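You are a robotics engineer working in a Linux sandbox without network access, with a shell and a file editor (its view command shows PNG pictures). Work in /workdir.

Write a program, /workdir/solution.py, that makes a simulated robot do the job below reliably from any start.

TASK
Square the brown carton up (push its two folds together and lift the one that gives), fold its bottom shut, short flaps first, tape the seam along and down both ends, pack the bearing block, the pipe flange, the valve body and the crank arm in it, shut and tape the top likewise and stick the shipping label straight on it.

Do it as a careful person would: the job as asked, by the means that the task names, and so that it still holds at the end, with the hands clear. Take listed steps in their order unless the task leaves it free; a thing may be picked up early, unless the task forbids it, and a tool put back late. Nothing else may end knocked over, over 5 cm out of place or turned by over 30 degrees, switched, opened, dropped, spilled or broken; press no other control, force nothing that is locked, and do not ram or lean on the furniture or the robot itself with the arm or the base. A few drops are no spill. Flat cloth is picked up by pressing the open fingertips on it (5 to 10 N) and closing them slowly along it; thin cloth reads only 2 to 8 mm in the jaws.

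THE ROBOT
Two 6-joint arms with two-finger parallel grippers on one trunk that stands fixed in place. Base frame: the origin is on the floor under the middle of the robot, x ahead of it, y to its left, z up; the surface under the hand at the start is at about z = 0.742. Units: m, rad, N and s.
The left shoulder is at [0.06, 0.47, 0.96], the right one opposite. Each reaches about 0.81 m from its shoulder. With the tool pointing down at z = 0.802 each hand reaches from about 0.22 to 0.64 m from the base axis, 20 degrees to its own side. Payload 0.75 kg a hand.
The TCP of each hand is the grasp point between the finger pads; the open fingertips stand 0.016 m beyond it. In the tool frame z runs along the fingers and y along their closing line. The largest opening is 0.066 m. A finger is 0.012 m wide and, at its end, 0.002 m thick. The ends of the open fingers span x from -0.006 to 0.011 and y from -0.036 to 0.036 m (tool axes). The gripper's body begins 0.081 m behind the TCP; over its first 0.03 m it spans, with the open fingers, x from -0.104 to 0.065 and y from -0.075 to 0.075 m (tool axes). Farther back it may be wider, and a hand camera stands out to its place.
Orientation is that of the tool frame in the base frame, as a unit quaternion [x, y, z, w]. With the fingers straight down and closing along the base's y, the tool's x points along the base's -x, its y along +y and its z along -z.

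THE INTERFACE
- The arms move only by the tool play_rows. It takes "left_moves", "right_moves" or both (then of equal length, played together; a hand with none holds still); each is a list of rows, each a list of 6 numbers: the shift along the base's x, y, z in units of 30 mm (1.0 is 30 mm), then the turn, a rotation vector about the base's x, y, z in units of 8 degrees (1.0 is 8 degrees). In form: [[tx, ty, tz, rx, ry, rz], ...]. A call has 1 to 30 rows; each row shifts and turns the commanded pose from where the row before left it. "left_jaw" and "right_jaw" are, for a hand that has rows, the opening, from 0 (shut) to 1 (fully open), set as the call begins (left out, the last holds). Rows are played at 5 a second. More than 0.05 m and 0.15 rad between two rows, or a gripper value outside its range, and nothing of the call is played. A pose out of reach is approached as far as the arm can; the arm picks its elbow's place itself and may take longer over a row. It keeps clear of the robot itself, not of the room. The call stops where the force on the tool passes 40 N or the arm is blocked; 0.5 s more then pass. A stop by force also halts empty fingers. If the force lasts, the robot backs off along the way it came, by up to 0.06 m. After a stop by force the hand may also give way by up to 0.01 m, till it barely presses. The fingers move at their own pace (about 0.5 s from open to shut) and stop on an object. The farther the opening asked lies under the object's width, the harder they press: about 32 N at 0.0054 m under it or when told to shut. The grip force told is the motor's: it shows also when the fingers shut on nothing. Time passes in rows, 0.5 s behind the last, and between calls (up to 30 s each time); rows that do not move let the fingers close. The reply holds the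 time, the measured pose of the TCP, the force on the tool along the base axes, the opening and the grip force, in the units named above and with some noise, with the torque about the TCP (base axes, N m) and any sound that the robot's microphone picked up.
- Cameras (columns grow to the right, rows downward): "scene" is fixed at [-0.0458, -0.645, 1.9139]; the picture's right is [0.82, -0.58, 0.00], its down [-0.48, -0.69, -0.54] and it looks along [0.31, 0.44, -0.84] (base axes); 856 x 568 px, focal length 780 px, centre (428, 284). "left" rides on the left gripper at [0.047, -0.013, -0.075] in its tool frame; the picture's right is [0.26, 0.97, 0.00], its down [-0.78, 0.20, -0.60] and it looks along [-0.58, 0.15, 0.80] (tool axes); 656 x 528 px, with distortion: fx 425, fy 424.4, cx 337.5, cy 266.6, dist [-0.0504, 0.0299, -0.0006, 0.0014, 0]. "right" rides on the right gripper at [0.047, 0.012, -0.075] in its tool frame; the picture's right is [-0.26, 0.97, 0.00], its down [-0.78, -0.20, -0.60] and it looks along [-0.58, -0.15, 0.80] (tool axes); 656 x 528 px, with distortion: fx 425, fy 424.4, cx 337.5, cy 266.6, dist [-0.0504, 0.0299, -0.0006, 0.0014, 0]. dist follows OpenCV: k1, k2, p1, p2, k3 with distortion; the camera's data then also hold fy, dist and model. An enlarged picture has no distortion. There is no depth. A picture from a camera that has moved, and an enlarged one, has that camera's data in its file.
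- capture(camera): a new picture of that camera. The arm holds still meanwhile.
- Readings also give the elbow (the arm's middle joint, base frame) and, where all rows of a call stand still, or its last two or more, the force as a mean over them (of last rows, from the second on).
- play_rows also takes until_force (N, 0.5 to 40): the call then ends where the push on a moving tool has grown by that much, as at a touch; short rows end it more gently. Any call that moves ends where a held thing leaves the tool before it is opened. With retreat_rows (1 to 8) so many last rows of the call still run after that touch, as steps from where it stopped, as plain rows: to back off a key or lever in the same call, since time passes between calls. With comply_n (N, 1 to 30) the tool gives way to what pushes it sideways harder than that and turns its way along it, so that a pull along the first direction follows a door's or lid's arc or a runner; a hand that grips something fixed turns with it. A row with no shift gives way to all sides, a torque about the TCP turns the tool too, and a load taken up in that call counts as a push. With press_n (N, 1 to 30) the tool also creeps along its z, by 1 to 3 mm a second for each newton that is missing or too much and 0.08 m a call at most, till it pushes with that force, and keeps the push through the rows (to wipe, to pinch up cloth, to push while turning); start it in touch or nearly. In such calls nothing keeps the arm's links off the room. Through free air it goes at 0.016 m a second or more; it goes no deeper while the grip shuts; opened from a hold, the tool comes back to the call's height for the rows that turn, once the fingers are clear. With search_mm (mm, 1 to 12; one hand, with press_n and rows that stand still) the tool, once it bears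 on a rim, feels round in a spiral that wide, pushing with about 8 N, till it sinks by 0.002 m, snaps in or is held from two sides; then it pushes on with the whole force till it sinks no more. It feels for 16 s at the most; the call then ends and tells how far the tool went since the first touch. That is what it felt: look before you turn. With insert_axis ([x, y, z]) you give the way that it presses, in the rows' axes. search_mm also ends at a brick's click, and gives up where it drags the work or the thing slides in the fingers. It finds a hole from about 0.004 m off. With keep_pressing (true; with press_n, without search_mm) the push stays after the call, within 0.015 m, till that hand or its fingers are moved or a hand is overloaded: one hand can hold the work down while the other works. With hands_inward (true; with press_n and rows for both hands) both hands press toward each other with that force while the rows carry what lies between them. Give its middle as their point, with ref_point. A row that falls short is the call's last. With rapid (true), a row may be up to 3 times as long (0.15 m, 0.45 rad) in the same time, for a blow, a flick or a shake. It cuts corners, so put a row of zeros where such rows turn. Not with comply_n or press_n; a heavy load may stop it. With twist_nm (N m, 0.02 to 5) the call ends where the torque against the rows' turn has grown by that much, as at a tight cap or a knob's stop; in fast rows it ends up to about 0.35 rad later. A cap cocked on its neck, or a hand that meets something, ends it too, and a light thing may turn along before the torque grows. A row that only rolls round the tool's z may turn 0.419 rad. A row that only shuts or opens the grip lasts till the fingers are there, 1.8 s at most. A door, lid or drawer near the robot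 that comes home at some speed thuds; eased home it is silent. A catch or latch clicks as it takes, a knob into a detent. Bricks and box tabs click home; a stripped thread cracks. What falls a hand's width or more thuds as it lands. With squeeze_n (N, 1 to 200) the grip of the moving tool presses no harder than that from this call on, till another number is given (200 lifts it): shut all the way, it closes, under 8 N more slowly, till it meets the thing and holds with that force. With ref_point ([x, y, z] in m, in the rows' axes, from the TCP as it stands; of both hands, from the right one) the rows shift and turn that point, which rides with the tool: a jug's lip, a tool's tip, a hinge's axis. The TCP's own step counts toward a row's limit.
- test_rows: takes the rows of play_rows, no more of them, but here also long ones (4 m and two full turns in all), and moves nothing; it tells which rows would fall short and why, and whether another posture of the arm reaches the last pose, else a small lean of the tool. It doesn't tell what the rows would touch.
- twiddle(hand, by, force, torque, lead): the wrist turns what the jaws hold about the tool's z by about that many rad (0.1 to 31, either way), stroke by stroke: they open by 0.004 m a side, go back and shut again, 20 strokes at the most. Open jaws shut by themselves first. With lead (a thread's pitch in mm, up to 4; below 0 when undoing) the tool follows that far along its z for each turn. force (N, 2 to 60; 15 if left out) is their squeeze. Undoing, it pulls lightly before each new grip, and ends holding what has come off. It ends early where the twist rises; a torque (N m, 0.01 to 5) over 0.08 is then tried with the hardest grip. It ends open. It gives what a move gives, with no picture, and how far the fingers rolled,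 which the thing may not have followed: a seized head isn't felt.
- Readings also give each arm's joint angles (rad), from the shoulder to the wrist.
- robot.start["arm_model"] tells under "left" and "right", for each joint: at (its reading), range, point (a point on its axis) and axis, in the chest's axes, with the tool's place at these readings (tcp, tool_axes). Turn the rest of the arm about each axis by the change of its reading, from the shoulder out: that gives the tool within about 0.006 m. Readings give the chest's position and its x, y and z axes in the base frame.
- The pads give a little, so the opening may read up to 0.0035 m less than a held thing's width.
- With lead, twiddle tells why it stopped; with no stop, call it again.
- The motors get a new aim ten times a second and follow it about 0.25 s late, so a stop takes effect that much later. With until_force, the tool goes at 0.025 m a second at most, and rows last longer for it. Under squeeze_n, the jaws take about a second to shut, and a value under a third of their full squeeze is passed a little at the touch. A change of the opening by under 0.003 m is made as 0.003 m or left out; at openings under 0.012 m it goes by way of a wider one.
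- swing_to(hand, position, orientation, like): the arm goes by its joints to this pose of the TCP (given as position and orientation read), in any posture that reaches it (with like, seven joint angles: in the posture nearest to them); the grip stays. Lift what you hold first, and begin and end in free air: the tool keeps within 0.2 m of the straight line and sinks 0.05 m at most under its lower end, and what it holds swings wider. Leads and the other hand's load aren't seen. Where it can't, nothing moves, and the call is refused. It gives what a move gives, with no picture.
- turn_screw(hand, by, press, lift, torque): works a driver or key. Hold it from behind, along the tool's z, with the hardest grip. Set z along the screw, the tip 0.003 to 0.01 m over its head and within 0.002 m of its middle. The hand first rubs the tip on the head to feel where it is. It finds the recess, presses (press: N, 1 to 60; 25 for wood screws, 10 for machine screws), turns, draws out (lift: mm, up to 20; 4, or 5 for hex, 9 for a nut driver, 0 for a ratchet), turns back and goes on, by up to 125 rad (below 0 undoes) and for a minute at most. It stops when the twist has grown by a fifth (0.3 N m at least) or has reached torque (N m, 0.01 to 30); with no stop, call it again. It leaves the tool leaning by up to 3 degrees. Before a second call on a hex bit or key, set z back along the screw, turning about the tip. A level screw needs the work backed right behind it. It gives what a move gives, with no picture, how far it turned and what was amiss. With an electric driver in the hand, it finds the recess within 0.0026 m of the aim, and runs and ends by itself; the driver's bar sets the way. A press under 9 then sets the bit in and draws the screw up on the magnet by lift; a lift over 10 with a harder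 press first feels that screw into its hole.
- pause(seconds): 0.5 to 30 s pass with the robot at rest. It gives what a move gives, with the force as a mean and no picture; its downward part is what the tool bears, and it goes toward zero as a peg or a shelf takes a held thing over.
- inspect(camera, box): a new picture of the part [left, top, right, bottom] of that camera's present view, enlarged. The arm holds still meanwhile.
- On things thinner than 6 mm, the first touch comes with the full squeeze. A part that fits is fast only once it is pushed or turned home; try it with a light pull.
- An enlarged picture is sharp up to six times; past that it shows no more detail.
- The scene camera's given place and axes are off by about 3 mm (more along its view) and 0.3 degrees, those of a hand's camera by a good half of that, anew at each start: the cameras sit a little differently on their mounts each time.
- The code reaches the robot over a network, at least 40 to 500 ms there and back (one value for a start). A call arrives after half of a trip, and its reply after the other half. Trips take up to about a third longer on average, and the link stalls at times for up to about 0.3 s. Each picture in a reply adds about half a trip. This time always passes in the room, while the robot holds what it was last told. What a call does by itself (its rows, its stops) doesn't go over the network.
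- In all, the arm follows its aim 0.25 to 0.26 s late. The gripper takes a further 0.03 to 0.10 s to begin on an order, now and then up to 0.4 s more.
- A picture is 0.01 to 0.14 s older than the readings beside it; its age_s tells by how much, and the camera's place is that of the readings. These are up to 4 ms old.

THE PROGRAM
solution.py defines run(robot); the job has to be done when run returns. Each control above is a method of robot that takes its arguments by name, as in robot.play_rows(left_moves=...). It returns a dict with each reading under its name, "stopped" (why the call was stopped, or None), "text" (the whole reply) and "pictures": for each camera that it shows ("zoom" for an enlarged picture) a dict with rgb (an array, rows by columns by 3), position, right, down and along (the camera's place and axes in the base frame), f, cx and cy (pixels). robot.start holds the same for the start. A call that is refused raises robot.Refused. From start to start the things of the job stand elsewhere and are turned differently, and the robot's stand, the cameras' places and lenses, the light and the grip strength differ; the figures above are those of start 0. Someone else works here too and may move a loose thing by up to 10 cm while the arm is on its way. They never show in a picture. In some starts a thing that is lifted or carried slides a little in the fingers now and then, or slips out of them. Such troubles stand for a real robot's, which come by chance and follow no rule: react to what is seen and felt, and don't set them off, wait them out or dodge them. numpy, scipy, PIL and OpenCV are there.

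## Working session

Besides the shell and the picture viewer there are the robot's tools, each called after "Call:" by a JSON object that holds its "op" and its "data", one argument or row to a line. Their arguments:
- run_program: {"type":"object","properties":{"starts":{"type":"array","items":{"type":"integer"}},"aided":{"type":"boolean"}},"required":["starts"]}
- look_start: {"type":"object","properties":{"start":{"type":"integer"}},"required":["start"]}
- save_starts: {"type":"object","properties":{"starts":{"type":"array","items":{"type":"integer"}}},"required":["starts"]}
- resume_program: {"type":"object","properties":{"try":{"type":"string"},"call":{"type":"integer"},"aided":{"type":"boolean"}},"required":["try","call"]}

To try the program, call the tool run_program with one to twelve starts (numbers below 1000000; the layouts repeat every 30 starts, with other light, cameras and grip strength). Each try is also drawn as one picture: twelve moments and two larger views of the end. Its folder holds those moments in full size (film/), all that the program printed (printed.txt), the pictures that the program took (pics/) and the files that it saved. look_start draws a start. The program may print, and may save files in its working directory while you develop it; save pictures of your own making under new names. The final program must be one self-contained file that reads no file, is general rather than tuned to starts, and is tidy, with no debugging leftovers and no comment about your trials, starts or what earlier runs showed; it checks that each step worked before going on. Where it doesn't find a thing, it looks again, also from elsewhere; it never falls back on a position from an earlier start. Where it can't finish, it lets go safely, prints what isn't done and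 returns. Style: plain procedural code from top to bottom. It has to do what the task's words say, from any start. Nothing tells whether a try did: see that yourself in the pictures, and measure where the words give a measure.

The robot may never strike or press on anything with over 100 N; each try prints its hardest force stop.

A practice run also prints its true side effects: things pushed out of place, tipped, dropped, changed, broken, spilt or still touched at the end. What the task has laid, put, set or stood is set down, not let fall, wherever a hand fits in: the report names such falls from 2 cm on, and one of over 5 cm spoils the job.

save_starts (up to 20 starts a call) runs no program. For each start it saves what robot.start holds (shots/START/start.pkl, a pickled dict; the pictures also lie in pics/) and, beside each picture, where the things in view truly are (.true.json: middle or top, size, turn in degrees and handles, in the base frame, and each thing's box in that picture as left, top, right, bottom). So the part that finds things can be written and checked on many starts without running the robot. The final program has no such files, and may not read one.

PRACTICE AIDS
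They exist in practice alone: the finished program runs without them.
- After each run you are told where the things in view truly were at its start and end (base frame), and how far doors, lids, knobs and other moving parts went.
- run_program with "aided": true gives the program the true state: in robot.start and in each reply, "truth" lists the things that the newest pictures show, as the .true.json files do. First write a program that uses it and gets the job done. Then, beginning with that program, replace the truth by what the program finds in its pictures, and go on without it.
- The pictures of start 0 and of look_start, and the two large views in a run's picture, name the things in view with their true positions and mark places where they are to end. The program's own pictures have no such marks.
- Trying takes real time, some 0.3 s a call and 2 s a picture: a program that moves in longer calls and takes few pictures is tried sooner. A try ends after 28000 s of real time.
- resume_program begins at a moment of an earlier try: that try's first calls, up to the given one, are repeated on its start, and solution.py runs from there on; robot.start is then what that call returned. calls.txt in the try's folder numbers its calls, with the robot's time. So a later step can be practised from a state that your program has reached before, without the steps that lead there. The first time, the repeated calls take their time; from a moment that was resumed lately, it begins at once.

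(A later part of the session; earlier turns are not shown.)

```bash
cd /workdir && cat src/main.py src/dev.py && grep -n '"card"\|"pale"\|"not bench"\|"red"\|"blue"\|"light"\|"soft"\|"rgb"' src/*.py | grep -v "^src/vision.py"
```

```text
from square import *

# ---------------------------------------------------------------- the job


def working_place(S, stance, y, yaw):
    """The standing carton as near to the robot as the bench's edge allows."""
    flaps = {key: SHUT for key in FLAP_KEYS[4:] if stance == "upright"}
    return carton_state(stance, max(0.36, S["mat"][0] - BENCH_EDGE + 0.115), y, yaw * DEG, flaps=flaps)


def bring_to(S, y, yaw, within):
    """Slide the carton to its working place, unless it stands near enough."""
    for _ in range(3):
        box = S["box"]
        goal = box | {"place": working_place(S, box["stance"], y, yaw)["place"]}
        if np.all(np.abs(box["place"] - goal["place"]) < within):
            return
        attempt(S, shift_carton, box, goal)
        find_carton(S, goal, box)


def keep_in_reach(S):
    if S["box"]["stance"] == "upright":
        bring_to(S, -0.03, 64, (0.028, 0.03, 9 * DEG))
    else:
        bring_to(S, -0.06, 62, (0.04, 0.04, 13 * DEG))


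def long_angles(box):
    return [flap_angle(box, wall) for wall in LONG_FLAP.values()]


def with_long_flaps(box, *pairs):
    return [with_flaps(with_flaps(box, left, "back"), right, "front") for left, right in pairs]


def look_round(S):
    S["box"] = lying_box(survey(S), FLAT_FOLD)
    missing = scan(S, SHAPES)
    if missing:
        raise Trouble("the %s can't be found" % missing[0])
    S["gun's place"] = S["things"]["tape gun"]
    find_carton(S, S["box"], fold_spread=0.01)


def stand_bottom_up(S):
    for _ in range(3):
        box, goal = S["box"], working_place(S, "bottom up", -0.06, 62)
        attempt(S, stand_on_end, box, goal)
        if find_carton(S, goal | {"fold": box["fold"]}, box, loose=UPPER_FLAPS)["stance"] == "bottom up":
            return
    raise Trouble("the carton doesn't stand on end")


def shut_short_flaps(S):
    for _ in range(4):
        keep_in_reach(S)
        box = S["box"]
        felt = attempt(S, fold_short_flaps, box)
        box = find_carton(S, *(with_flaps(with_flaps(box, left, "left"), right, "right") for left in (86, 0) for right in (86, 0)), loose=UPPER_FLAPS)
        if felt and min(flap_angle(box, hand) for hand in HANDS) > 40:
            S["box"] = with_flaps(box, 86, *HANDS)
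            return
    raise Trouble("the short flaps don't stay in")


def shut_long_flaps(S):
    """Ends with the left hand holding both flaps down."""
    for _ in range(5):
        keep_in_reach(S)
        box = S["box"]
        if min(long_angles(box)) < -15:
            attempt(S, swing_long_flaps, box, 32)
        elif attempt(S, hold_long_flaps if min(long_angles(box)) > 68 else fold_long_flaps, box):
            held = find_carton(S, *with_long_flaps(box, (90, 90), (90, 35), (35, 90), (15, 15)), hands=["right"], loose=UPPER_FLAPS[::2])
            peek(S, "long")
            if min(long_angles(held)) > 70:
                return
            withdraw(S, "left")
        find_carton(S, *with_long_flaps(box | {"place": S["box"]["place"]}, (5, 5), (35, 35), (60, 60), (5, 35), (35, 5)), box, loose=UPPER_FLAPS[::2])
    raise Trouble("the long flaps don't shut")


def put_gun_back(S):
    for _ in range(4):
        if S["grip"] is None:
            attempt(S, straighten_gun)
            return
        attempt(S, lay_gun_down)
    raise Trouble("the tape gun can't be laid down")


def shut_and_tape(S):
    for passes in range(3):
        shut_long_flaps(S)
        box = S["box"]
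        if attempt(S, take_gun):
            attempt(S, lay_tape, box)
        put_gun_back(S)
        box = find_carton(S, *with_long_flaps(box, (90, 90), (60, 60), (35, 35)), loose=UPPER_FLAPS[::2])
        peek(S, "taped")
        if min(long_angles(box)) > 68:
            box = S["box"] = with_flaps(box, 90, *WALLS)
            shown = tape_shown(box, S["views"] + [end_view(S, box, end) for end in (-1, 1)])
            if 0 not in (shown[1:-1] if passes else shown):
                return
    raise Trouble("the seam isn't taped from end to end")


def turn_upright(S):
    for _ in range(3):
        bring_to(S, -0.06, 66, (0.03, 0.025, 7 * DEG))
        box, goal = S["box"], working_place(S, "upright", -0.06, 66)
        attempt(S, turn_over, box, goal)
        unturned = box | {"place": find_carton(S, goal, loose=UPPER_FLAPS)["place"]}
        if np.nansum(tape_shown(unturned, S["views"])[3:-3]) < 6:
            return
        S["box"] = unturned
    raise Trouble("the carton isn't turned over")


def open_for_packing(S):
    """The long flaps are bent outward, to make room for the hands."""
    bring_to(S, -0.02, 63, (0.012, 0.012, 5 * DEG))
    for _ in range(3):
        box = S["box"]
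        attempt(S, swing_long_flaps, box, -80)
        if max(long_angles(find_carton(S, *with_long_flaps(box, (-40, -40), (-10, -10)), loose=UPPER_FLAPS))) < -20:
            return
    raise Trouble("the long flaps don't stay open")


def pack_parts(S):
    for name in PARTS:
        keep_in_reach(S)
        pack(S, name)


STEPS = [("finding the things", look_round),
         ("squaring the carton", square_up),
         ("standing it on end", stand_bottom_up),
         ("folding the bottom's short flaps", shut_short_flaps),
         ("shutting and taping the bottom", shut_and_tape),
         ("turning the carton over", turn_upright),
         ("opening its top", open_for_packing),
         ("packing the parts", pack_parts),
         ("folding the top's short flaps", shut_short_flaps),
         ("shutting and taping the top", shut_and_tape),
         ("sticking the label on", stick_label)]


def clear_hands(S):
    back_off(S)
    if S["grip"] is not None:
        lay_gun_down(S)
    travel(S, parked("left"), parked("right"), floor=0.98, jaws={hand: JAW for hand in HANDS})


def run(robot):
    S = begin(robot)
    for k, (_, step) in enumerate(STEPS):
        try:
            step(S)
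        except Exception as trouble:
            print("Giving up, since %s. Not done: %s." % (trouble, ", ".join(what for what, _ in STEPS[k:])))
            break
    else:
        print("The carton is packed, taped and labelled.")
    try:
        attempt(S, clear_hands)
    except Exception as trouble:
        print("The hands aren't parked, since %s." % trouble)
import pickle,sys,os,json
import motion
from motion import *
LOG=[None]
def fmt(x):
    if isinstance(x,np.ndarray): return np.round(x,4).tolist() if x.dtype.kind=='f' else x.tolist()
    if isinstance(x,(float,np.floating)): return round(float(x),4)
    if isinstance(x,(tuple,list)): return [fmt(y) for y in x]
    if isinstance(x,dict): return {k:fmt(y) for k,y in x.items()}
    return x
def L(*a):
    if LOG[0] is None: LOG[0]=open('log.txt','w')
    print(*[fmt(x) for x in a],file=LOG[0],flush=True)
def hook():
    for m in list(sys.modules.values()):
        if getattr(m,'__file__','') and str(m.__file__).startswith('/workdir/src') and hasattr(m,'note'): m.note=L; m.peek=peek_; m.show_fit=show_fit_; m.bear_note=bear_note_; m.odd_note=odd_note_; m.tape_pictures=tape_pictures_; m.true_side=true_side_
def save(S,tag):
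    n=S['robot']._n-1+S.get('call0',0)
    d={k:v for k,v in S.items() if k not in('robot','views')}
    d['call0']=n
    d['scene']={k:v for k,v in d['scene'].items() if k in('rgb','T','f','c','camera','read')}
    pickle.dump(d,open(f'state_{tag}.pkl','wb')); L('== saved',tag,'call',n,'t',S['reply']['t'])
def load(robot,run,tag):
    S=pickle.load(open(f'/workdir/runs/{run}/state_{tag}.pkl','rb')); S['robot']=robot
    if 'joints' not in S:
        S['joints']={h:read_joints(S['reply'],h)+offsets(S,h) for h in HANDS};S['heading']={h:np.zeros(6) for h in HANDS}
    for k in('push','pushing'): S.setdefault(k,{h:np.zeros(3) for h in HANDS})
    if int(run[:3])<68:
        for h in HANDS: S['bias'][h][3:]=S['bias'][h][3:]@S['aim'][h][:3,:3]
    S.setdefault('point',{h:TIP for h in HANDS});S.setdefault('load',{h:(TIP,0.0) for h in HANDS})
    if int(run[:3])<73:
        for h in HANDS:
            S['bias'][h]=np.zeros(6);O=orders_for(S,h,[S['aim'][h]])[0][0];A=S['order'][h]
            S['bias'][h]=np.concatenate([A[:3,3]-O[:3,3],rotvec(O[:3,:3].T@A[:3,:3])])
    S.setdefault('scene known',True);S.setdefault('grip',None);S.setdefault('taken',{});S.setdefault("gun's place",S['things'].get('tape gun'))
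    return S
def truth(r):
    return {t['name'].replace('brown carton ',''):t for t in r.get('truth',[])}
def show(S,tag='',hands=HANDS):
    r=S['reply']
    for h in hands: L(tag,h,'t',r['t'],'tip',tip(S,h),'lag',(lag(S,h)[:3]*1000).round(1),(lag(S,h)[3:]/DEG).round(1),'F',r[h+'_contact_force'],'w',width(S,h))
def angles(S,tag='',r=None):
    t=truth(r or S['reply'])
    c=t.get('brown carton',{})
    if c: CARTON[0]=c
    up=c and c['centre'][2]<.83 and abs(c['tilt']-90)<30
    L(tag,c.get('centre'),c.get('yaw'),c.get('tilt'),' '.join(sorted(''.join(w[0] if w!='back' else 'k' for w in k.split())+'=%.0f'%v['now'] for k,v in t.items() if 'now' in v and abs(v['now'])>2.5 and k not in('back wall','right wall') and not (up and 'bottom' in k and abs(v['now']-90)<4))))
def snap(S,tag,c=(0.42,0,0.8),r=0.22,cams=()):
    uv=project(S['scene'],np.array(c)+block((-r*0.7,-r,-0.06),(r*0.7,r,r*0.5)))
    h,w=S['scene']['rgb'].shape[:2]
    k=min(1,max(np.ptp(uv[:,0])/w,np.ptp(uv[:,1])/h,1/6));size=k*vec(w,h)
    co=np.clip((uv.min(0)+uv.max(0)-size)/2,0,vec(w,h)-size)
    rr=S['robot'].inspect(camera='scene',box=[int(v) for v in (*co,*(co+size))])
    S['snapn']=S.get('snapn',0)+1
    cv2.imwrite(f"s_{S['snapn']:03d}_{tag}.png",rr['pictures']['zoom']['rgb'][...,::-1])
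    for cam in cams:
        cv2.imwrite(f"s_{S['snapn']:03d}_{tag}_{cam}.png",S['robot'].capture(camera=cam)['pictures'][cam]['rgb'][...,::-1])
    if 'truth' in rr: angles(S,tag,rr)
    return rr
def fold(S,tag='',cams=()):
    t=truth(snap(S,tag,cams=cams))
    return t['left wall']['now'] if 'left wall' in t else t['right wall']['now'] if 'right wall' in t else 180-t['back wall']['now']
def draw(v,groups):
    im=v['rgb'].copy()
    im[v['hidden']>0]=im[v['hidden']>0]//2+np.array([0,0,60],'u1')
    for name,sol in groups:
        s=(line_samples if sol.shape[1]==2 else outline_samples)(v,v['T'],sol,3)
        if len(s):
            for p in project(v,edge_points(sol.reshape(-1,3),s)): cv2.circle(im,(int(round(p[0])),int(round(p[1]))),1,(255,0,255),-1)
    return im
NF=[0]
def show_fit_(views,groups):
    NF[0]+=1
    cv2.imwrite(f'f_{NF[0]:03d}.png',np.hstack([cv2.resize(draw(v,groups),(int(v['rgb'].shape[1]*400/v['rgb'].shape[0]),400),interpolation=cv2.INTER_AREA) for v in views])[...,::-1])
def true_things(start):
    d=pickle.load(open('/workdir/tools/layouts.pkl','rb'))[start%30]
    return {n:t for n,t in d.items() if 'carton' not in n}
def true_obstacles(start):
    out=[]
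    for n,t in true_things(start).items():
        s=np.array(t['size'])/2;lo,hi=t['foot_top_z']
        if abs(t['tilt']-90)<30: s=s[[0,2,1]]
        out.append(at(pose((*t['centre'][:2],0),rz(t['yaw']*DEG)),block((-s[0],-s[1],lo),(s[0],s[1],hi))))
    return np.array(out)
def keep_view(v,tag):
    pickle.dump({k:v[k] for k in v if k in('rgb','T','f','c','camera','read','hidden','joints','jitter')},open(f'view_{tag}.pkl','wb'))
    cv2.imwrite(f's_v_{tag}.png',v['rgb'][...,::-1])
def load_view(path):
    v=pickle.load(open(path,'rb'))
    soft=cv2.GaussianBlur(v['rgb'].astype(np.float32),(0,0),0.7);log=np.log(soft+6)
    v.update(soft=soft,red=log[...,0]-log[...,1],blue=log[...,2]-log[...,1],light=log[...,1]);return v
def fake_things(S,start):
    from things import SHAPES,remember,thing_frame
    T=true_things(start);S['things']={};S['solids']={};S.setdefault('packed',[])
    for n in SHAPES:
        t=T.get(n) or T.get({'label':'shipping label','tape gun':'red tape gun'}.get(n))
        if t is None: t={'centre':{'tape gun':(.55,-.37),'valve body':(.3,.5),'label':(.58,.3)}[n],'yaw':-90 if n=='label' else 0}
        remember(S,n,thing_frame(*t['centre'][:2],(t['yaw']+90*(n=='label'))*DEG))
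TAGS='seen square up short1 tape1 over open packed short2 tape2 label'.split()
PICS=[False]
def peek_(S,tag,**k):
    if PICS[0] or tag in('STOP','FAILED'): snap(S,tag,**k)
    else: angles(S,tag)
def drive(robot,steps,first=None,last=None,run=None,pics=False,tags=None):
    import traceback,time,motion,main
    names=tags or TAGS; PICS[0]=pics
    S=load(robot,run,first) if first else motion.begin(robot)
    for n,(_,f) in list(zip(names,steps))[names.index(first)+1 if first else 0:names.index(last)+1 if last else None]:
        t0=time.process_time()
        try: f(S)
        except Exception as e:
            L('!! FAILED',n,repr(e),traceback.format_exc()[-600:] if not isinstance(e,Trouble) else '')
            print('FAILED',n,repr(e)); snap(S,'FAILED'); return S
        if n=='seen' and os.path.exists('/workdir/tools/CARD'): snap(S,'card',c=(0.78,0.0,0.85),r=0.2)
        save(S,n); L('cpu',round(time.process_time()-t0,1))
    if not last: main.clear_hands(S); snap(S,'end')
    return S
def bear_note_(S,k):
    r=lambda v:' '.join('%.1f'%x for x in v)
    angles(S,'bear %d L %s | %s R %s | %s'%(k,r(S['push']['left']),r(lag(S,'left')[:3]*1000),r(S['push']['right']),r(lag(S,'right')[:3]*1000)))
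def tape_strip(box,views,tag):
    from seam import seam_points
    P=seam_points(box,np.arange(-.215,.215,.0005),np.arange(-.06,.06,.0005))
    cv2.imwrite(f't_{tag}.png',np.vstack([sample(v['rgb'],project(v,P)).transpose(1,0,2) for v in views])[...,::-1])

def tape_pictures_(S,box):
    from seam import end_view
    box=box|{'flaps':box['flaps']|{k:np.pi/2 for k in (('front',-1),('back',-1),('left',-1),('right',-1))}}
    vs=[end_view(S,box,e) for e in (-1,1)]; tag=box['stance'][:2]
    for v,e in zip(vs,'ab'): keep_view(v,tag+e)
    pickle.dump(box,open(f'box_{tag}.pkl','wb')); tape_strip(box,vs,tag)

CARTON=[None]
def true_side_(S):
    t=truth(S['reply']); g=t.get('red tape gun'); c=t.get('brown carton') or CARTON[0]
    if not g or not c: return '?'
    a=c['yaw']*DEG; yh=vec(-np.sin(a),np.cos(a),0); up=1 if abs(wrap(a-150*DEG))<1.5 else -1
    G=tool(S,'right')@inv(S['grip']); dy=wrap((g['yaw']-c['yaw']+180)*DEG+np.pi*(up<0)); flat=abs(G[2,0])<.8
    return '[z %.0f y %.0f %s]'%((g['foot_top_z'][0]+.012-c['centre'][2]-.0518)*1000,((np.array(g['centre'])-c['centre'])@yh*up-.0768*up-(.15*np.sin(dy) if flat else .1415*np.sin((g['tilt']-90)*DEG)))*1000,'yaw %.0f'%(dy/DEG) if flat else 't%s'%g['tilt'])

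def odd_note_(S):
    for l in S['reply']['text'].split('\n'):
        if l.strip() and not l.startswith(('t:','left_','right_','chest','truth','heard: rip','heard: snap','left joints allow','right joints allow')): L('odd',l[:200])

def watch_travel():
    import main,inspect
    plain=motion.free_path
    GS=main.SHAPES['tape gun']['solids']+main.GUN_NOSE[2]*EZ
    def watched(S,hand,T,floor):
        P=plain(S,hand,T,floor)
        try:
            if 'box' in S and S['solids'] and len(P)>4:
                who=[f.function for f in inspect.stack(0)[2:5] if f.function not in('attempt','<lambda>')][0]
                gun=hand=='right' and S['grip'] is not None
                held=[n for n in main.PARTS if hand in S['taken'] and np.linalg.norm(S['things'][n][:2,3]-S['taken'][hand][0][:2,3])<.045]
                skip=held+['tape gun']*(S['grip'] is not None)+S['packed']
                for what,solids in(('carton',main.box_solids(S['box'])),('things',main.obstacles(S,*skip))):
                    cs=[]
                    for X in [S['aim'][hand]]+P:
                        ours=at(X,hand_solids(width(S,hand)))
                        if gun: ours=np.concatenate([ours,at(X@inv(S['grip']),GS)])
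                        for n in held: ours=np.concatenate([ours,at(X@inv(S['taken'][hand][0]),S['solids'][n])])
                        cs.append(clearance(ours,solids) if ours[...,2].min()<solids[...,2].max()+.03 else .05)
                    k=int(np.argmin(cs))
                    if cs[k]<.02 and cs[k]<min(cs[0],cs[-1])-.003: L('NEAR',who,hand,what,round(cs[k]*1000),'at',k,'of',len(P),'ends',round(cs[0]*1000),round(cs[-1]*1000))
        except Exception as e: L('watch failed',repr(e))
        return P
    motion.free_path=watched
src/carton.py:52:    shift, turn, _ = best_place(views, "card", surface_points(box_solids(box), 3), middle_frame(box)[:3, 3], shift_grid(0.13, 0.013), np.arange(-40, 41, 8) * DEG)
src/carton.py:63:    x, _, counts = fit_outlines(S, lambda x: [("card", box_solids(state(x)))], start, sigma, views, (30, 20, 12, 8, 5, 4), 8)
src/carton.py:87:        show_fit(views, [("card", box_solids(best[0]))])
src/gun.py:57:    images, camera = {"handle": view["red"] + view["blue"], "roll": -view["blue"]}, inv(tool(S, "right")) @ view["T"]
src/label.py:53:        return [("pale", at(tool(S, "left") @ inv(grip) @ pose(x[:3], rz(x[3])), hanging_label(x[4])))]
src/motion.py:378:    h, w = picture["rgb"].shape[:2]
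src/seam.py:41:        tint = sample(view["red"] - view["blue"], uv).reshape(len(along), 3, -1)
src/survey.py:44:    return [("card", carton_solids(lying(*x[:3]), FLAT_FOLD, {}))]
src/survey.py:48:    middle, yaw = best_rectangle(mean_map(views, "card", 0.75), (0.25, 0.37), np.arange(-60, 61, 3) * DEG)
src/survey.py:105:    S["mat"] = best_rectangle(mean_map(views, "not bench", MAT_Z), MAT_SIZE, [0.0])[0]
src/things.py:30:def shape(hand, lines, blocks, tint="pale"):
src/things.py:58:        [(-154, -20, -29, -7, 0, 46), (-20, 90, -45, 63, 0, 58), (90, 154, -62, 0, 0, 54)], "red"),
```

```bash
cd /workdir && cat src/motion.py
```

```text
from vision import *

# ---------------------------------------------------------------- moving

JAW = 0.066
TIP = vec(0.004, 0, 0.016)
STIFFNESS = vec(48, 200, 200, 70, 37, 10)
HAND_HULL = np.vstack([block((-0.002, -0.036, 0.016), (0.010, 0.036, 0.016))[::2], block((-0.040, -0.076, -0.110), (0.035, 0.076, -0.075)),
                       block((-0.110, -0.030, -0.135), (0.065, 0.030, -0.075))])
# The robot's trunk and shoulders, with the margin that its arms keep from them.
ROBOT_BODY = np.array([block((-0.3, -0.6, 0.3), (0.174, 0.6, 0.842))]
                      + [shoulder(hand) + block((-0.1, -0.075, -0.2), (ahead, 0.075, top))
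                         for hand in HANDS for ahead, top in ((0.11, -0.06), (0.07, 0.04))])
STICKING = vec(0.28, 0.56, 0.46, 0.15, 0.10, 0.28) * DEG
ELBOW_WEIGHT, WRIST_WEIGHT, HAND_WEIGHT = 3.5, 4.1, 2.8


class Trouble(Exception):
    """Something that keeps a step from being finished."""


def note(*a):
    pass


def begin(robot):
    S = {"robot": robot, "reply": robot.start,
         "errors": np.zeros(len(ERRORS_SPREAD)), "errors cov": np.diag(ERRORS_SPREAD ** 2),
         "order": {}, "aim": {}, "joints": {}, "heading": {}, "push": {}, "pushing": {}, "bias": {},
         "point": {hand: TIP for hand in HANDS}, "load": {hand: (TIP, 0.0) for hand in HANDS},
         "things": {}, "solids": {}, "packed": [], "taken": {}, "grip": None}
    for hand in HANDS:
        resume_from_here(S, hand)
    return S


def read_pose(S, hand):
    reply = S["reply"]
    return pose(reply[hand + "_position"], Rotation.from_quat(reply[hand + "_orientation"]).as_matrix())


def offsets(S, hand):
    return S["errors"][ERRORS_AT[hand]:ERRORS_AT[hand] + 6]


def tool(S, hand):
    """Where the tool truly is."""
    q = read_joints(S["reply"], hand)
    return arm_chain(hand, q + offsets(S, hand))[0] @ inv(arm_chain(hand, q)[0]) @ read_pose(S, hand)


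def tip(S, hand):
    return at(tool(S, hand), TIP)


def tip_pose(p, R):
    return pose(p - R @ TIP, R)


def width(S, hand):
    return S["reply"][hand + "_grip_width"]


def holds(S, hand, size):
    return -0.007 < width(S, hand) - size < 0.004


def other_hand(hand):
    return HANDS[1 - HANDS.index(hand)]


def resume_from_here(S, hand):
    S["aim"][hand] = tool(S, hand)
    S["joints"][hand] = read_joints(S["reply"], hand) + offsets(S, hand)
    S["heading"][hand], S["bias"][hand] = np.zeros(6), np.zeros(6)
    S["push"][hand] = S["pushing"][hand] = np.zeros(3)
    S["order"][hand] = orders_for(S, hand, [S["aim"][hand]])[0][0]


def anchor(S, hand):
    """In free air, put the arm's command back on the aim; a stop or a pose out of reach leaves it in an unknown place."""
    S["bias"][hand] = np.zeros(6)
    T, q, _ = orders_for(S, hand, [S["aim"][hand]])[0]
    try:
        S["reply"] = S["robot"].swing_to(hand=hand, position=T[:3, 3].tolist(), orientation=Rotation.from_matrix(T[:3, :3]).as_quat().tolist(),
                                         like=np.insert(q, 2, 0.0).tolist())
        S["order"][hand] = T
    except S["robot"].Refused as refusal:
        print(refusal)
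    note("anchor", hand, np.round(lag(S, hand) * vec(1000, 1000, 1000, 57, 57, 57)), S["reply"]["stopped"])


def joints_for(hand, T, near):
    found = [near + wrap(q - near) for q in arm_solutions(hand, T)]
    return min(found, key=lambda q: np.abs(q - near)[3:].sum()) if found else near


def ease(hand, poses):
    """How well the arm keeps inside its reach and its joints' ranges along the poses (1 is well), and its first angles."""
    margin = min(1.0, (0.602 - max(reach(hand, T) for T in poses)) / 0.05)
    best = (min(margin, 0.0) - 9, None)
    for first in arm_solutions(hand, poses[0]):
        qs = [first]
        for T in poses[1:]:
            qs.append(joints_for(hand, T, qs[-1]))
        qs = np.array(qs)
        room = np.minimum(qs - JOINT_LOW, JOINT_HIGH - qs).min(0) / (vec(20, 12, 20, 35, 20, 35) * DEG)
        straight = np.abs(qs[:, 4]).min() / (25 * DEG)
        best = max(best, (min(margin, room.min(), straight) - 0.01 * np.abs(qs[:, [3, 5]]).mean(), first), key=lambda b: b[0])
    return best


def blend_push(S, hand, share):
    return S["pushing"][hand] + share * (S["push"][hand] - S["pushing"][hand])


def short_of_stretch(hand, T, limit):
    """The pose, drawn towards the shoulder so that the elbow never passes through the straight arm, where it would stick."""
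    return shifted(T, -max(0.0, reach(hand, T) - limit) * unit(at(T, -HAND_LENGTH * EZ) - shoulder(hand)))


def orders_for(S, hand, path):
    """The poses to command so that the tool truly follows the path: each soft joint is led by its friction and its load."""
    q, heading, bias, orders = S["joints"][hand], S["heading"][hand], S["bias"][hand], []
    middle, weight = S["load"][hand]
    for T in path:
        q, before = joints_for(hand, T, q), q
        heading = np.clip(heading + (q - before) / (0.25 * STICKING), -1, 1)
        model, points, dirs = arm_chain(hand, q)
        torques = np.cross(dirs, at(T, S["point"][hand]) - points) @ blend_push(S, hand, (len(orders) + 1) / len(path))
        for place, newton, joints in ((points[2], ELBOW_WEIGHT, 2), (points[3], WRIST_WEIGHT, 3), (at(T, -0.1 * EZ), HAND_WEIGHT, 6), (at(T, middle), weight, 6)):
            torques[:joints] += newton * np.cross(dirs, place - points)[:joints, 2]
        led = q - offsets(S, hand) + torques / STIFFNESS + STICKING * vec(1, (1 + abs(torques[1])) / 4, 1, 1, 1, 1) * heading
        order = arm_chain(hand, led)[0] @ inv(model) @ T
        orders.append((short_of_stretch(hand, pose(order[:3, 3] + bias[:3], order[:3, :3] @ rot(bias[3:])), 0.602), q, heading))
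    return orders


def follow(S, left=None, right=None, jaws=None, **options):
    """Play paths of true tool poses, one pose to a row."""
    paths = {hand: [short_of_stretch(hand, T, 0.598) for T in path] for hand, path in zip(HANDS, (left, right)) if path is not None}
    count = max(len(path) for path in paths.values())
    paths = {hand: path + path[-1:] * (count - len(path)) for hand, path in paths.items()}
    done = 0
    while done < count:
        orders = {hand: orders_for(S, hand, path[done:done + 30]) for hand, path in paths.items()}
        rows, used = {hand: [] for hand in paths}, 0
        for k in range(min(30, count - done)):
            gaps = [gap(S["order"][hand], orders[hand][k][0]) for hand in paths]
            parts = min(30, max(1, *(int(np.ceil(max(d / 0.048, a / 0.145))) for d, a in gaps)))
            if len(rows[next(iter(paths))]) + parts > 30:
                break
            for hand in paths:
                A, (B, S["joints"][hand], S["heading"][hand]) = S["order"][hand], orders[hand][k]
                row = np.concatenate([(B[:3, 3] - A[:3, 3]) / 0.03, rotvec(B[:3, :3] @ A[:3, :3].T) / (8 * DEG)]) / parts
                rows[hand] += [row.tolist()] * parts
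                S["order"][hand], S["aim"][hand] = B, paths[hand][done + k]
            used += 1
        call = dict(options)
        for hand in paths:
            call[hand + "_moves"] = rows[hand]
            if jaws and hand in jaws and done == 0:
                call[hand + "_jaw"] = float(np.clip(jaws[hand] / JAW, 0, 1))
        S["reply"] = S["robot"].play_rows(**call)
        odd_note(S)
        done += used
        S["pushing"].update({hand: S["push"][hand] for hand in paths})
        for hand in paths:
            measured = read_joints(S["reply"], hand) + offsets(S, hand)
            if np.abs(measured - S["joints"][hand]).max() > 1.0:
                note("posture differs", hand, measured / DEG, S["joints"][hand] / DEG)
                S["joints"][hand] = joints_for(hand, S["aim"][hand], measured)
        if S["reply"]["stopped"]:
            note("stopped", S["reply"]["stopped"][:70], [(hand, tip(S, hand), lag(S, hand)[:3] * 1000, read_joints(S["reply"], hand) / DEG, S["reply"][hand + "_contact_force"]) for hand in paths])
            for hand in HANDS:
                resume_from_here(S, hand)
            peek(S, "STOP")
            raise Trouble("the arms were " + S["reply"]["stopped"])


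def move(S, left=None, right=None, step=0.035, turn=0.14, **options):
    """Straight lines through one pose or a list of poses for each hand; lists are walked side by side."""
    goals = {hand: [g] if isinstance(g, np.ndarray) else list(g) for hand, g in zip(HANDS, (left, right)) if g is not None}
    paths, last = {hand: [] for hand in goals}, dict(S["aim"])
    for k in range(max(len(g) for g in goals.values())):
        ahead = {hand: g[min(k, len(g) - 1)] for hand, g in goals.items()}
        count = max(1, *(int(np.ceil(max(np.divide(gap(last[hand], T), (step, turn))) - 1e-6)) for hand, T in ahead.items()))
        for hand, T in ahead.items():
            paths[hand] += [blend(last[hand], T, (i + 1) / count) for i in range(count)]
            last[hand] = T
    follow(S, **paths, **options)


def hull(T):
    return at(T, HAND_HULL)


def hand_solids(opening):
    """The two fingers, then the rest of the hand, in the tool's frame."""
    finger = np.where(BOX_CORNERS[:, 2:] > 0, block((-0.002, 0, 0), (0.010, 0.003, 0.016)), block((-0.032, 0, -0.045), (0.028, 0.024, 0)))
    side = [finger + (0, opening / 2, 0), block((-0.032, opening / 2, -0.081), (0.028, opening / 2 + 0.028, -0.045))]
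    return np.array([part * vec(1, s, 1) for part in side for s in (1, -1)] + [
        block((-0.040, -0.076, -0.111), (0.035, 0.076, -0.079)), block((0.030, -0.030, -0.095), (0.066, 0.030, -0.062)),
        block((-0.112, -0.030, -0.137), (-0.040, 0.030, -0.086)), block((-0.036, -0.036, -0.230), (0.036, 0.036, -0.111))])


def clearance(ours, theirs):
    """The least distance between two sets of blocks, a little short if anything; negative where they overlap."""
    edges = np.vstack([(s[:, [1, 2, 4]] - s[:, :1]).reshape(-1, 3) for s in (ours, theirs)])
    edges /= np.linalg.norm(edges, axis=1, keepdims=True) * np.where(edges @ (0.9, 0.3, 0.1) < 0, -1, 1)[:, None]
    edges = edges[np.unique(np.round(edges, 1) @ (441, 21, 1), return_index=True)[1]]
    i, j = np.triu_indices(len(edges), 1)
    ways = np.vstack([edges, np.cross(edges[i], edges[j]), edges[i] + edges[j], edges[i] - edges[j]])
    ways /= np.maximum(np.linalg.norm(ways, axis=1, keepdims=True), 1e-9)
    a, b = ours @ ways.T, theirs @ ways.T
    return np.maximum(a.min(1)[:, None] - b.max(1)[None], b.min(1)[None] - a.max(1)[:, None]).max(2).min()


def best_of(options, *ratings):
    """The option whose worst rating is the best, and that rating. Ties go to the earlier option."""
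    best = (None, -np.inf)
    for option in options:
        score = 1.0
        for rating in ratings:
            score = min(score, rating(option))
            if score <= best[1]:
                break
        else:
            best = (option, score)
            if score >= 0.95:
                break
    return best


def climb(starts, spread, *ratings, rounds=260):
    """Improve the worst rating of the best few starts by random steps; returns the best numbers."""
    random, spread = np.random.default_rng(0), np.asarray(spread, float)

    def rate(x, beaten=-np.inf):
        scores = []
        for rating in ratings:
            scores += np.minimum(np.atleast_1d(rating(x)), 1.5).tolist()
            if min(scores) <= beaten:
                break
        return -0.1 * np.logaddexp.reduce(-10 * np.array(scores))

    best = (-np.inf, None)
    for score, x in sorted(((rate(x), x) for x in starts), key=lambda found: -found[0])[:4]:
        for k in range(rounds):
            if score > 1.0:
                note("climbed", score)
                return x
            other = x + spread * random.normal(size=len(x)) * (random.random(len(x)) < 0.5) * (1 - 0.8 * k / rounds)
            score, x = max((score, x), (rate(other, score), other), key=lambda found: found[0])
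        best = max(best, (score, x), key=lambda found: found[0])
        if score > 0.7:
            break
    note("climbed", best[0])
    return best[1]


def free_path(S, hand, T, floor):
    """From the aim to T: the wrist goes straight, or over a hump to keep the hand above the floor, and turns evenly."""
    q0, q = S["joints"][hand], arm_solutions(hand, T)[0]
    a, b = (P[:3, 3] - HAND_LENGTH * P[:3, 2] for P in (S["aim"][hand], T))
    count = int(np.ceil(max(np.linalg.norm(b - a) / 0.035 + abs(q - q0)[3:5].sum() / 0.25, abs(q - q0)[3:].sum() / 0.13, 2)))
    first, last = hull(S["aim"][hand])[:, 2].min(), hull(T)[:, 2].min()
    path = []
    for s in np.arange(1, count) / count:
        wrist, P = a + s * (b - a), None
        for _ in range(2):
            if P is not None:
                wrist = wrist + EZ * max(0.0, min(floor, first + 0.6 * s, last + 0.6 * (1 - s)) - hull(P)[:, 2].min())
            out = wrist - shoulder(hand)
            wrist = shoulder(hand) + unit(out) * min(np.linalg.norm(out), 0.60)
            arm = arm_solutions(hand, pose(wrist + HAND_LENGTH * EZ))[0]
            P = arm_chain(hand, np.concatenate([arm[:3], (q0 + s * (q - q0))[3:]]))[0]
        path.append(P)
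    return path + [T]


def travel(S, left=None, right=None, floor=0.86, **options):
    """Through free air to the first of the poses that each hand is to take, in the posture that suits them all."""
    paths = {}
    for hand, goal in zip(HANDS, (left, right)):
        if goal is not None:
            poses = [goal] if isinstance(goal, np.ndarray) else goal
            if not arm_solutions(hand, poses[0]):
                raise Trouble("the %s hand can't reach its work" % hand)
            paths[hand] = free_path(S, hand, poses[0], floor)
    follow(S, **paths, **options)
    for hand in paths:
        if np.any(np.divide(gap(S["aim"][hand], tool(S, hand)), (0.025, 0.14)) > 1):
            anchor(S, hand)


def go(S, hand, goal, jaw=None, **options):
    move(S, **{hand: goal}, jaws=None if jaw is None else {hand: jaw}, **options)


def set_jaw(S, hand, opening, rows=3, **options):
    follow(S, **{hand: [S["aim"][hand]] * rows}, jaws={hand: opening}, **options)


def lag(S, hand):
    """How far the tool is from its aim: shift and turn."""
    A, T = S["aim"][hand], tool(S, hand)
    return np.concatenate([A[:3, 3] - T[:3, 3], rotvec(A[:3, :3] @ T[:3, :3].T)])


def settle(S, *hands, within=0.002, tries=3):
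    """In free air, take out what the soft joints leave between the aim and the tool."""
    for _ in range(tries):
        off = [hand for hand in hands if np.linalg.norm(lag(S, hand)[:3]) > within or np.linalg.norm(lag(S, hand)[3:]) > 0.03]
        if not off:
            return
        for hand in off:
            miss = joints_for(hand, tool(S, hand), S["joints"][hand]) - S["joints"][hand]
            S["heading"][hand] = np.clip(S["heading"][hand] - miss / (0.25 * STICKING) * (np.abs(miss) > 0.12 * DEG), -1, 1)
            limit = np.repeat([0.045, 0.16], 3)
            behind = np.concatenate([lag(S, hand)[:3], lag(S, hand)[3:] @ S["aim"][hand][:3, :3]])
            S["bias"][hand] = np.clip(S["bias"][hand] + 0.8 * behind, -limit, limit)
        follow(S, **{hand: [S["aim"][hand]] for hand in off})


def feel(S, hand, way, limit, step=0.002, behind=0.0035):
    """Creep along a way till the tool stays behind its aim. Returns whether it met something."""
    start, before = S["aim"][hand], lag(S, hand)[:3] @ way
    for distance in np.arange(step, limit + step / 2, step):
        follow(S, **{hand: [shifted(start, distance * way)]})
        if lag(S, hand)[:3] @ way - before > behind:
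            return True
    return False


def strongest_push(S, hand, way):
    """The most that the soft joints give along a way before the arm counts as blocked."""
    model, points, dirs = arm_chain(hand, S["joints"][hand])
    J = np.cross(dirs, model[:3, 3] - points)
    return 0.056 / np.linalg.norm(J.T @ (J @ way / STIFFNESS))


def point_lag(S, hand):
    return at(S["aim"][hand], S["point"][hand]) - at(tool(S, hand), S["point"][hand])


def missing_force(S, hand, behind=None):
    """The further push that would bring a lagging tool to its aim."""
    model, points, dirs = arm_chain(hand, S["joints"][hand])
    J = np.cross(dirs, at(model, S["point"][hand]) - points)
    return np.linalg.solve(J.T @ (J / STIFFNESS[:, None]) + 0.0015 * np.eye(3), point_lag(S, hand) if behind is None else behind)


def bear_along(S, steps, most=6.0, step=0.008):
    """Take each hand through its (pose, expected push) steps; what it lags is made up for by pushing harder, up to a limit."""
    extra = {hand: np.zeros(3) for hand in steps}
    for k in range(len(next(iter(steps.values())))):
        for hand in steps:
            S["push"][hand] = steps[hand][k][1] + extra[hand]
        move(S, **{hand: steps[hand][k][0] for hand in steps}, step=step)
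        bear_note(S, k)
        for hand in steps:
            extra[hand] = extra[hand] + 0.8 * missing_force(S, hand)
            extra[hand] *= min(1.0, most / max(np.linalg.norm(extra[hand]), 1e-9))


def rest(S, seconds=0.5):
    S["reply"] = S["robot"].pause(seconds=seconds)


def look(S, camera):
    return make_view(S, camera, S["robot"].capture(camera=camera)["pictures"][camera], S["reply"])


def look_closely(S, points):
    """An enlarged picture of the scene camera round these points."""
    picture = S["scene"]
    h, w = picture["rgb"].shape[:2]
    uv = project(picture, points)
    size = min(max(np.ptp(uv[:, 0]) / w, np.ptp(uv[:, 1]) / h, 1 / 6) * vec(w, h), vec(w, h), key=lambda s: s[0])
    corner = np.clip((uv.min(0) + uv.max(0) - size) / 2, 0, vec(w, h) - size)
    box = [int(round(v)) for v in (*corner, *(corner + size))]
    return make_view(S, "scene", S["robot"].inspect(camera="scene", box=box)["pictures"]["zoom"], S["reply"])


def leaning(tilt, towards, closing):
    """Tool axes with the fingers down, leant by tilt so that they point towards a bearing, closing along another."""
    z = vec(np.sin(tilt) * np.cos(towards), np.sin(tilt) * np.sin(towards), -np.cos(tilt))
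    lean = rot(unit(np.cross(-EZ, z)) * abs(tilt))
    return lean @ axes(-EZ, vec(np.cos(closing), np.sin(closing), 0))


def eased(hand, T, limit=0.575):
    """The pose, leant about the fingertips towards the shoulder as far as the arm's reach needs."""
    for _ in range(40):
        if reach(hand, T) > limit:
            T = turned(T, unit(np.cross(T[:3, 2], at(T, TIP) - shoulder(hand))) * DEG, at(T, TIP))
    return T


def parked(hand):
    return pose((0.27, 0.40 * SIDE[hand], 1.0), axes(-EZ, EY))


def lift_off(S, *hands):
    """The hands stop pushing and rise straight up a little, so that they drag nothing along."""
    S["push"].update({hand: np.zeros(3) for hand in hands})
    move(S, **{hand: [shifted(S["aim"][hand], up * EZ) for up in (0.004, 0.014)] for hand in hands})


def withdraw(S, *hands):
    """The hands back off the way their fingers point, then rise."""
    lift_off(S, *hands)
    ways = {}
    for hand in hands:
        back = shifted(S["aim"][hand], -0.04 * S["aim"][hand][:3, 2])
        ways[hand] = [back, eased(hand, shifted(back, EZ * np.clip(0.97 - at(back, TIP)[2], 0.0, 0.15)))]
    move(S, **ways, step=0.02)


def release(S, hand, opening):
    S["taken"].pop(hand, None)
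    S["load"][hand] = (TIP, 0.0)
    set_jaw(S, hand, opening)


def back_off(S):
    """Both hands leave their work, and what they still hold is set down where it was taken."""
    if S["grip"] is not None:
        set_jaw(S, "right", 0.0, 2, squeeze_n=200)
    withdraw(S, *HANDS)
    for hand in HANDS:
        anchor(S, hand)
    for hand, (T, size) in list(S["taken"].items()):
        if holds(S, hand, size):
            travel(S, **{hand: eased(hand, shifted(T, 0.08 * EZ))}, floor=0.97)
            go(S, hand, T, step=0.012)
        release(S, hand, min(size + 0.02, JAW))
        withdraw(S, hand)


def attempt(S, action, *args, **options):
    """Do something with the hands; where it goes wrong, they back off. Returns whether it ran to its end."""
    for then in (lambda S: action(S, *args, **options), back_off, back_off, back_off):
        try:
            then(S)
            return then is not back_off
        except Trouble as trouble:
            print(trouble)
            note("!! trouble", trouble)
    raise Trouble("the hands can't get clear")


def peek(*a, **k):
    pass


def show_fit(*a, **k):
    pass


def odd_note(*a, **k):
    pass


def bear_note(*a, **k):
    pass


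def true_side(S):
    return ""
```

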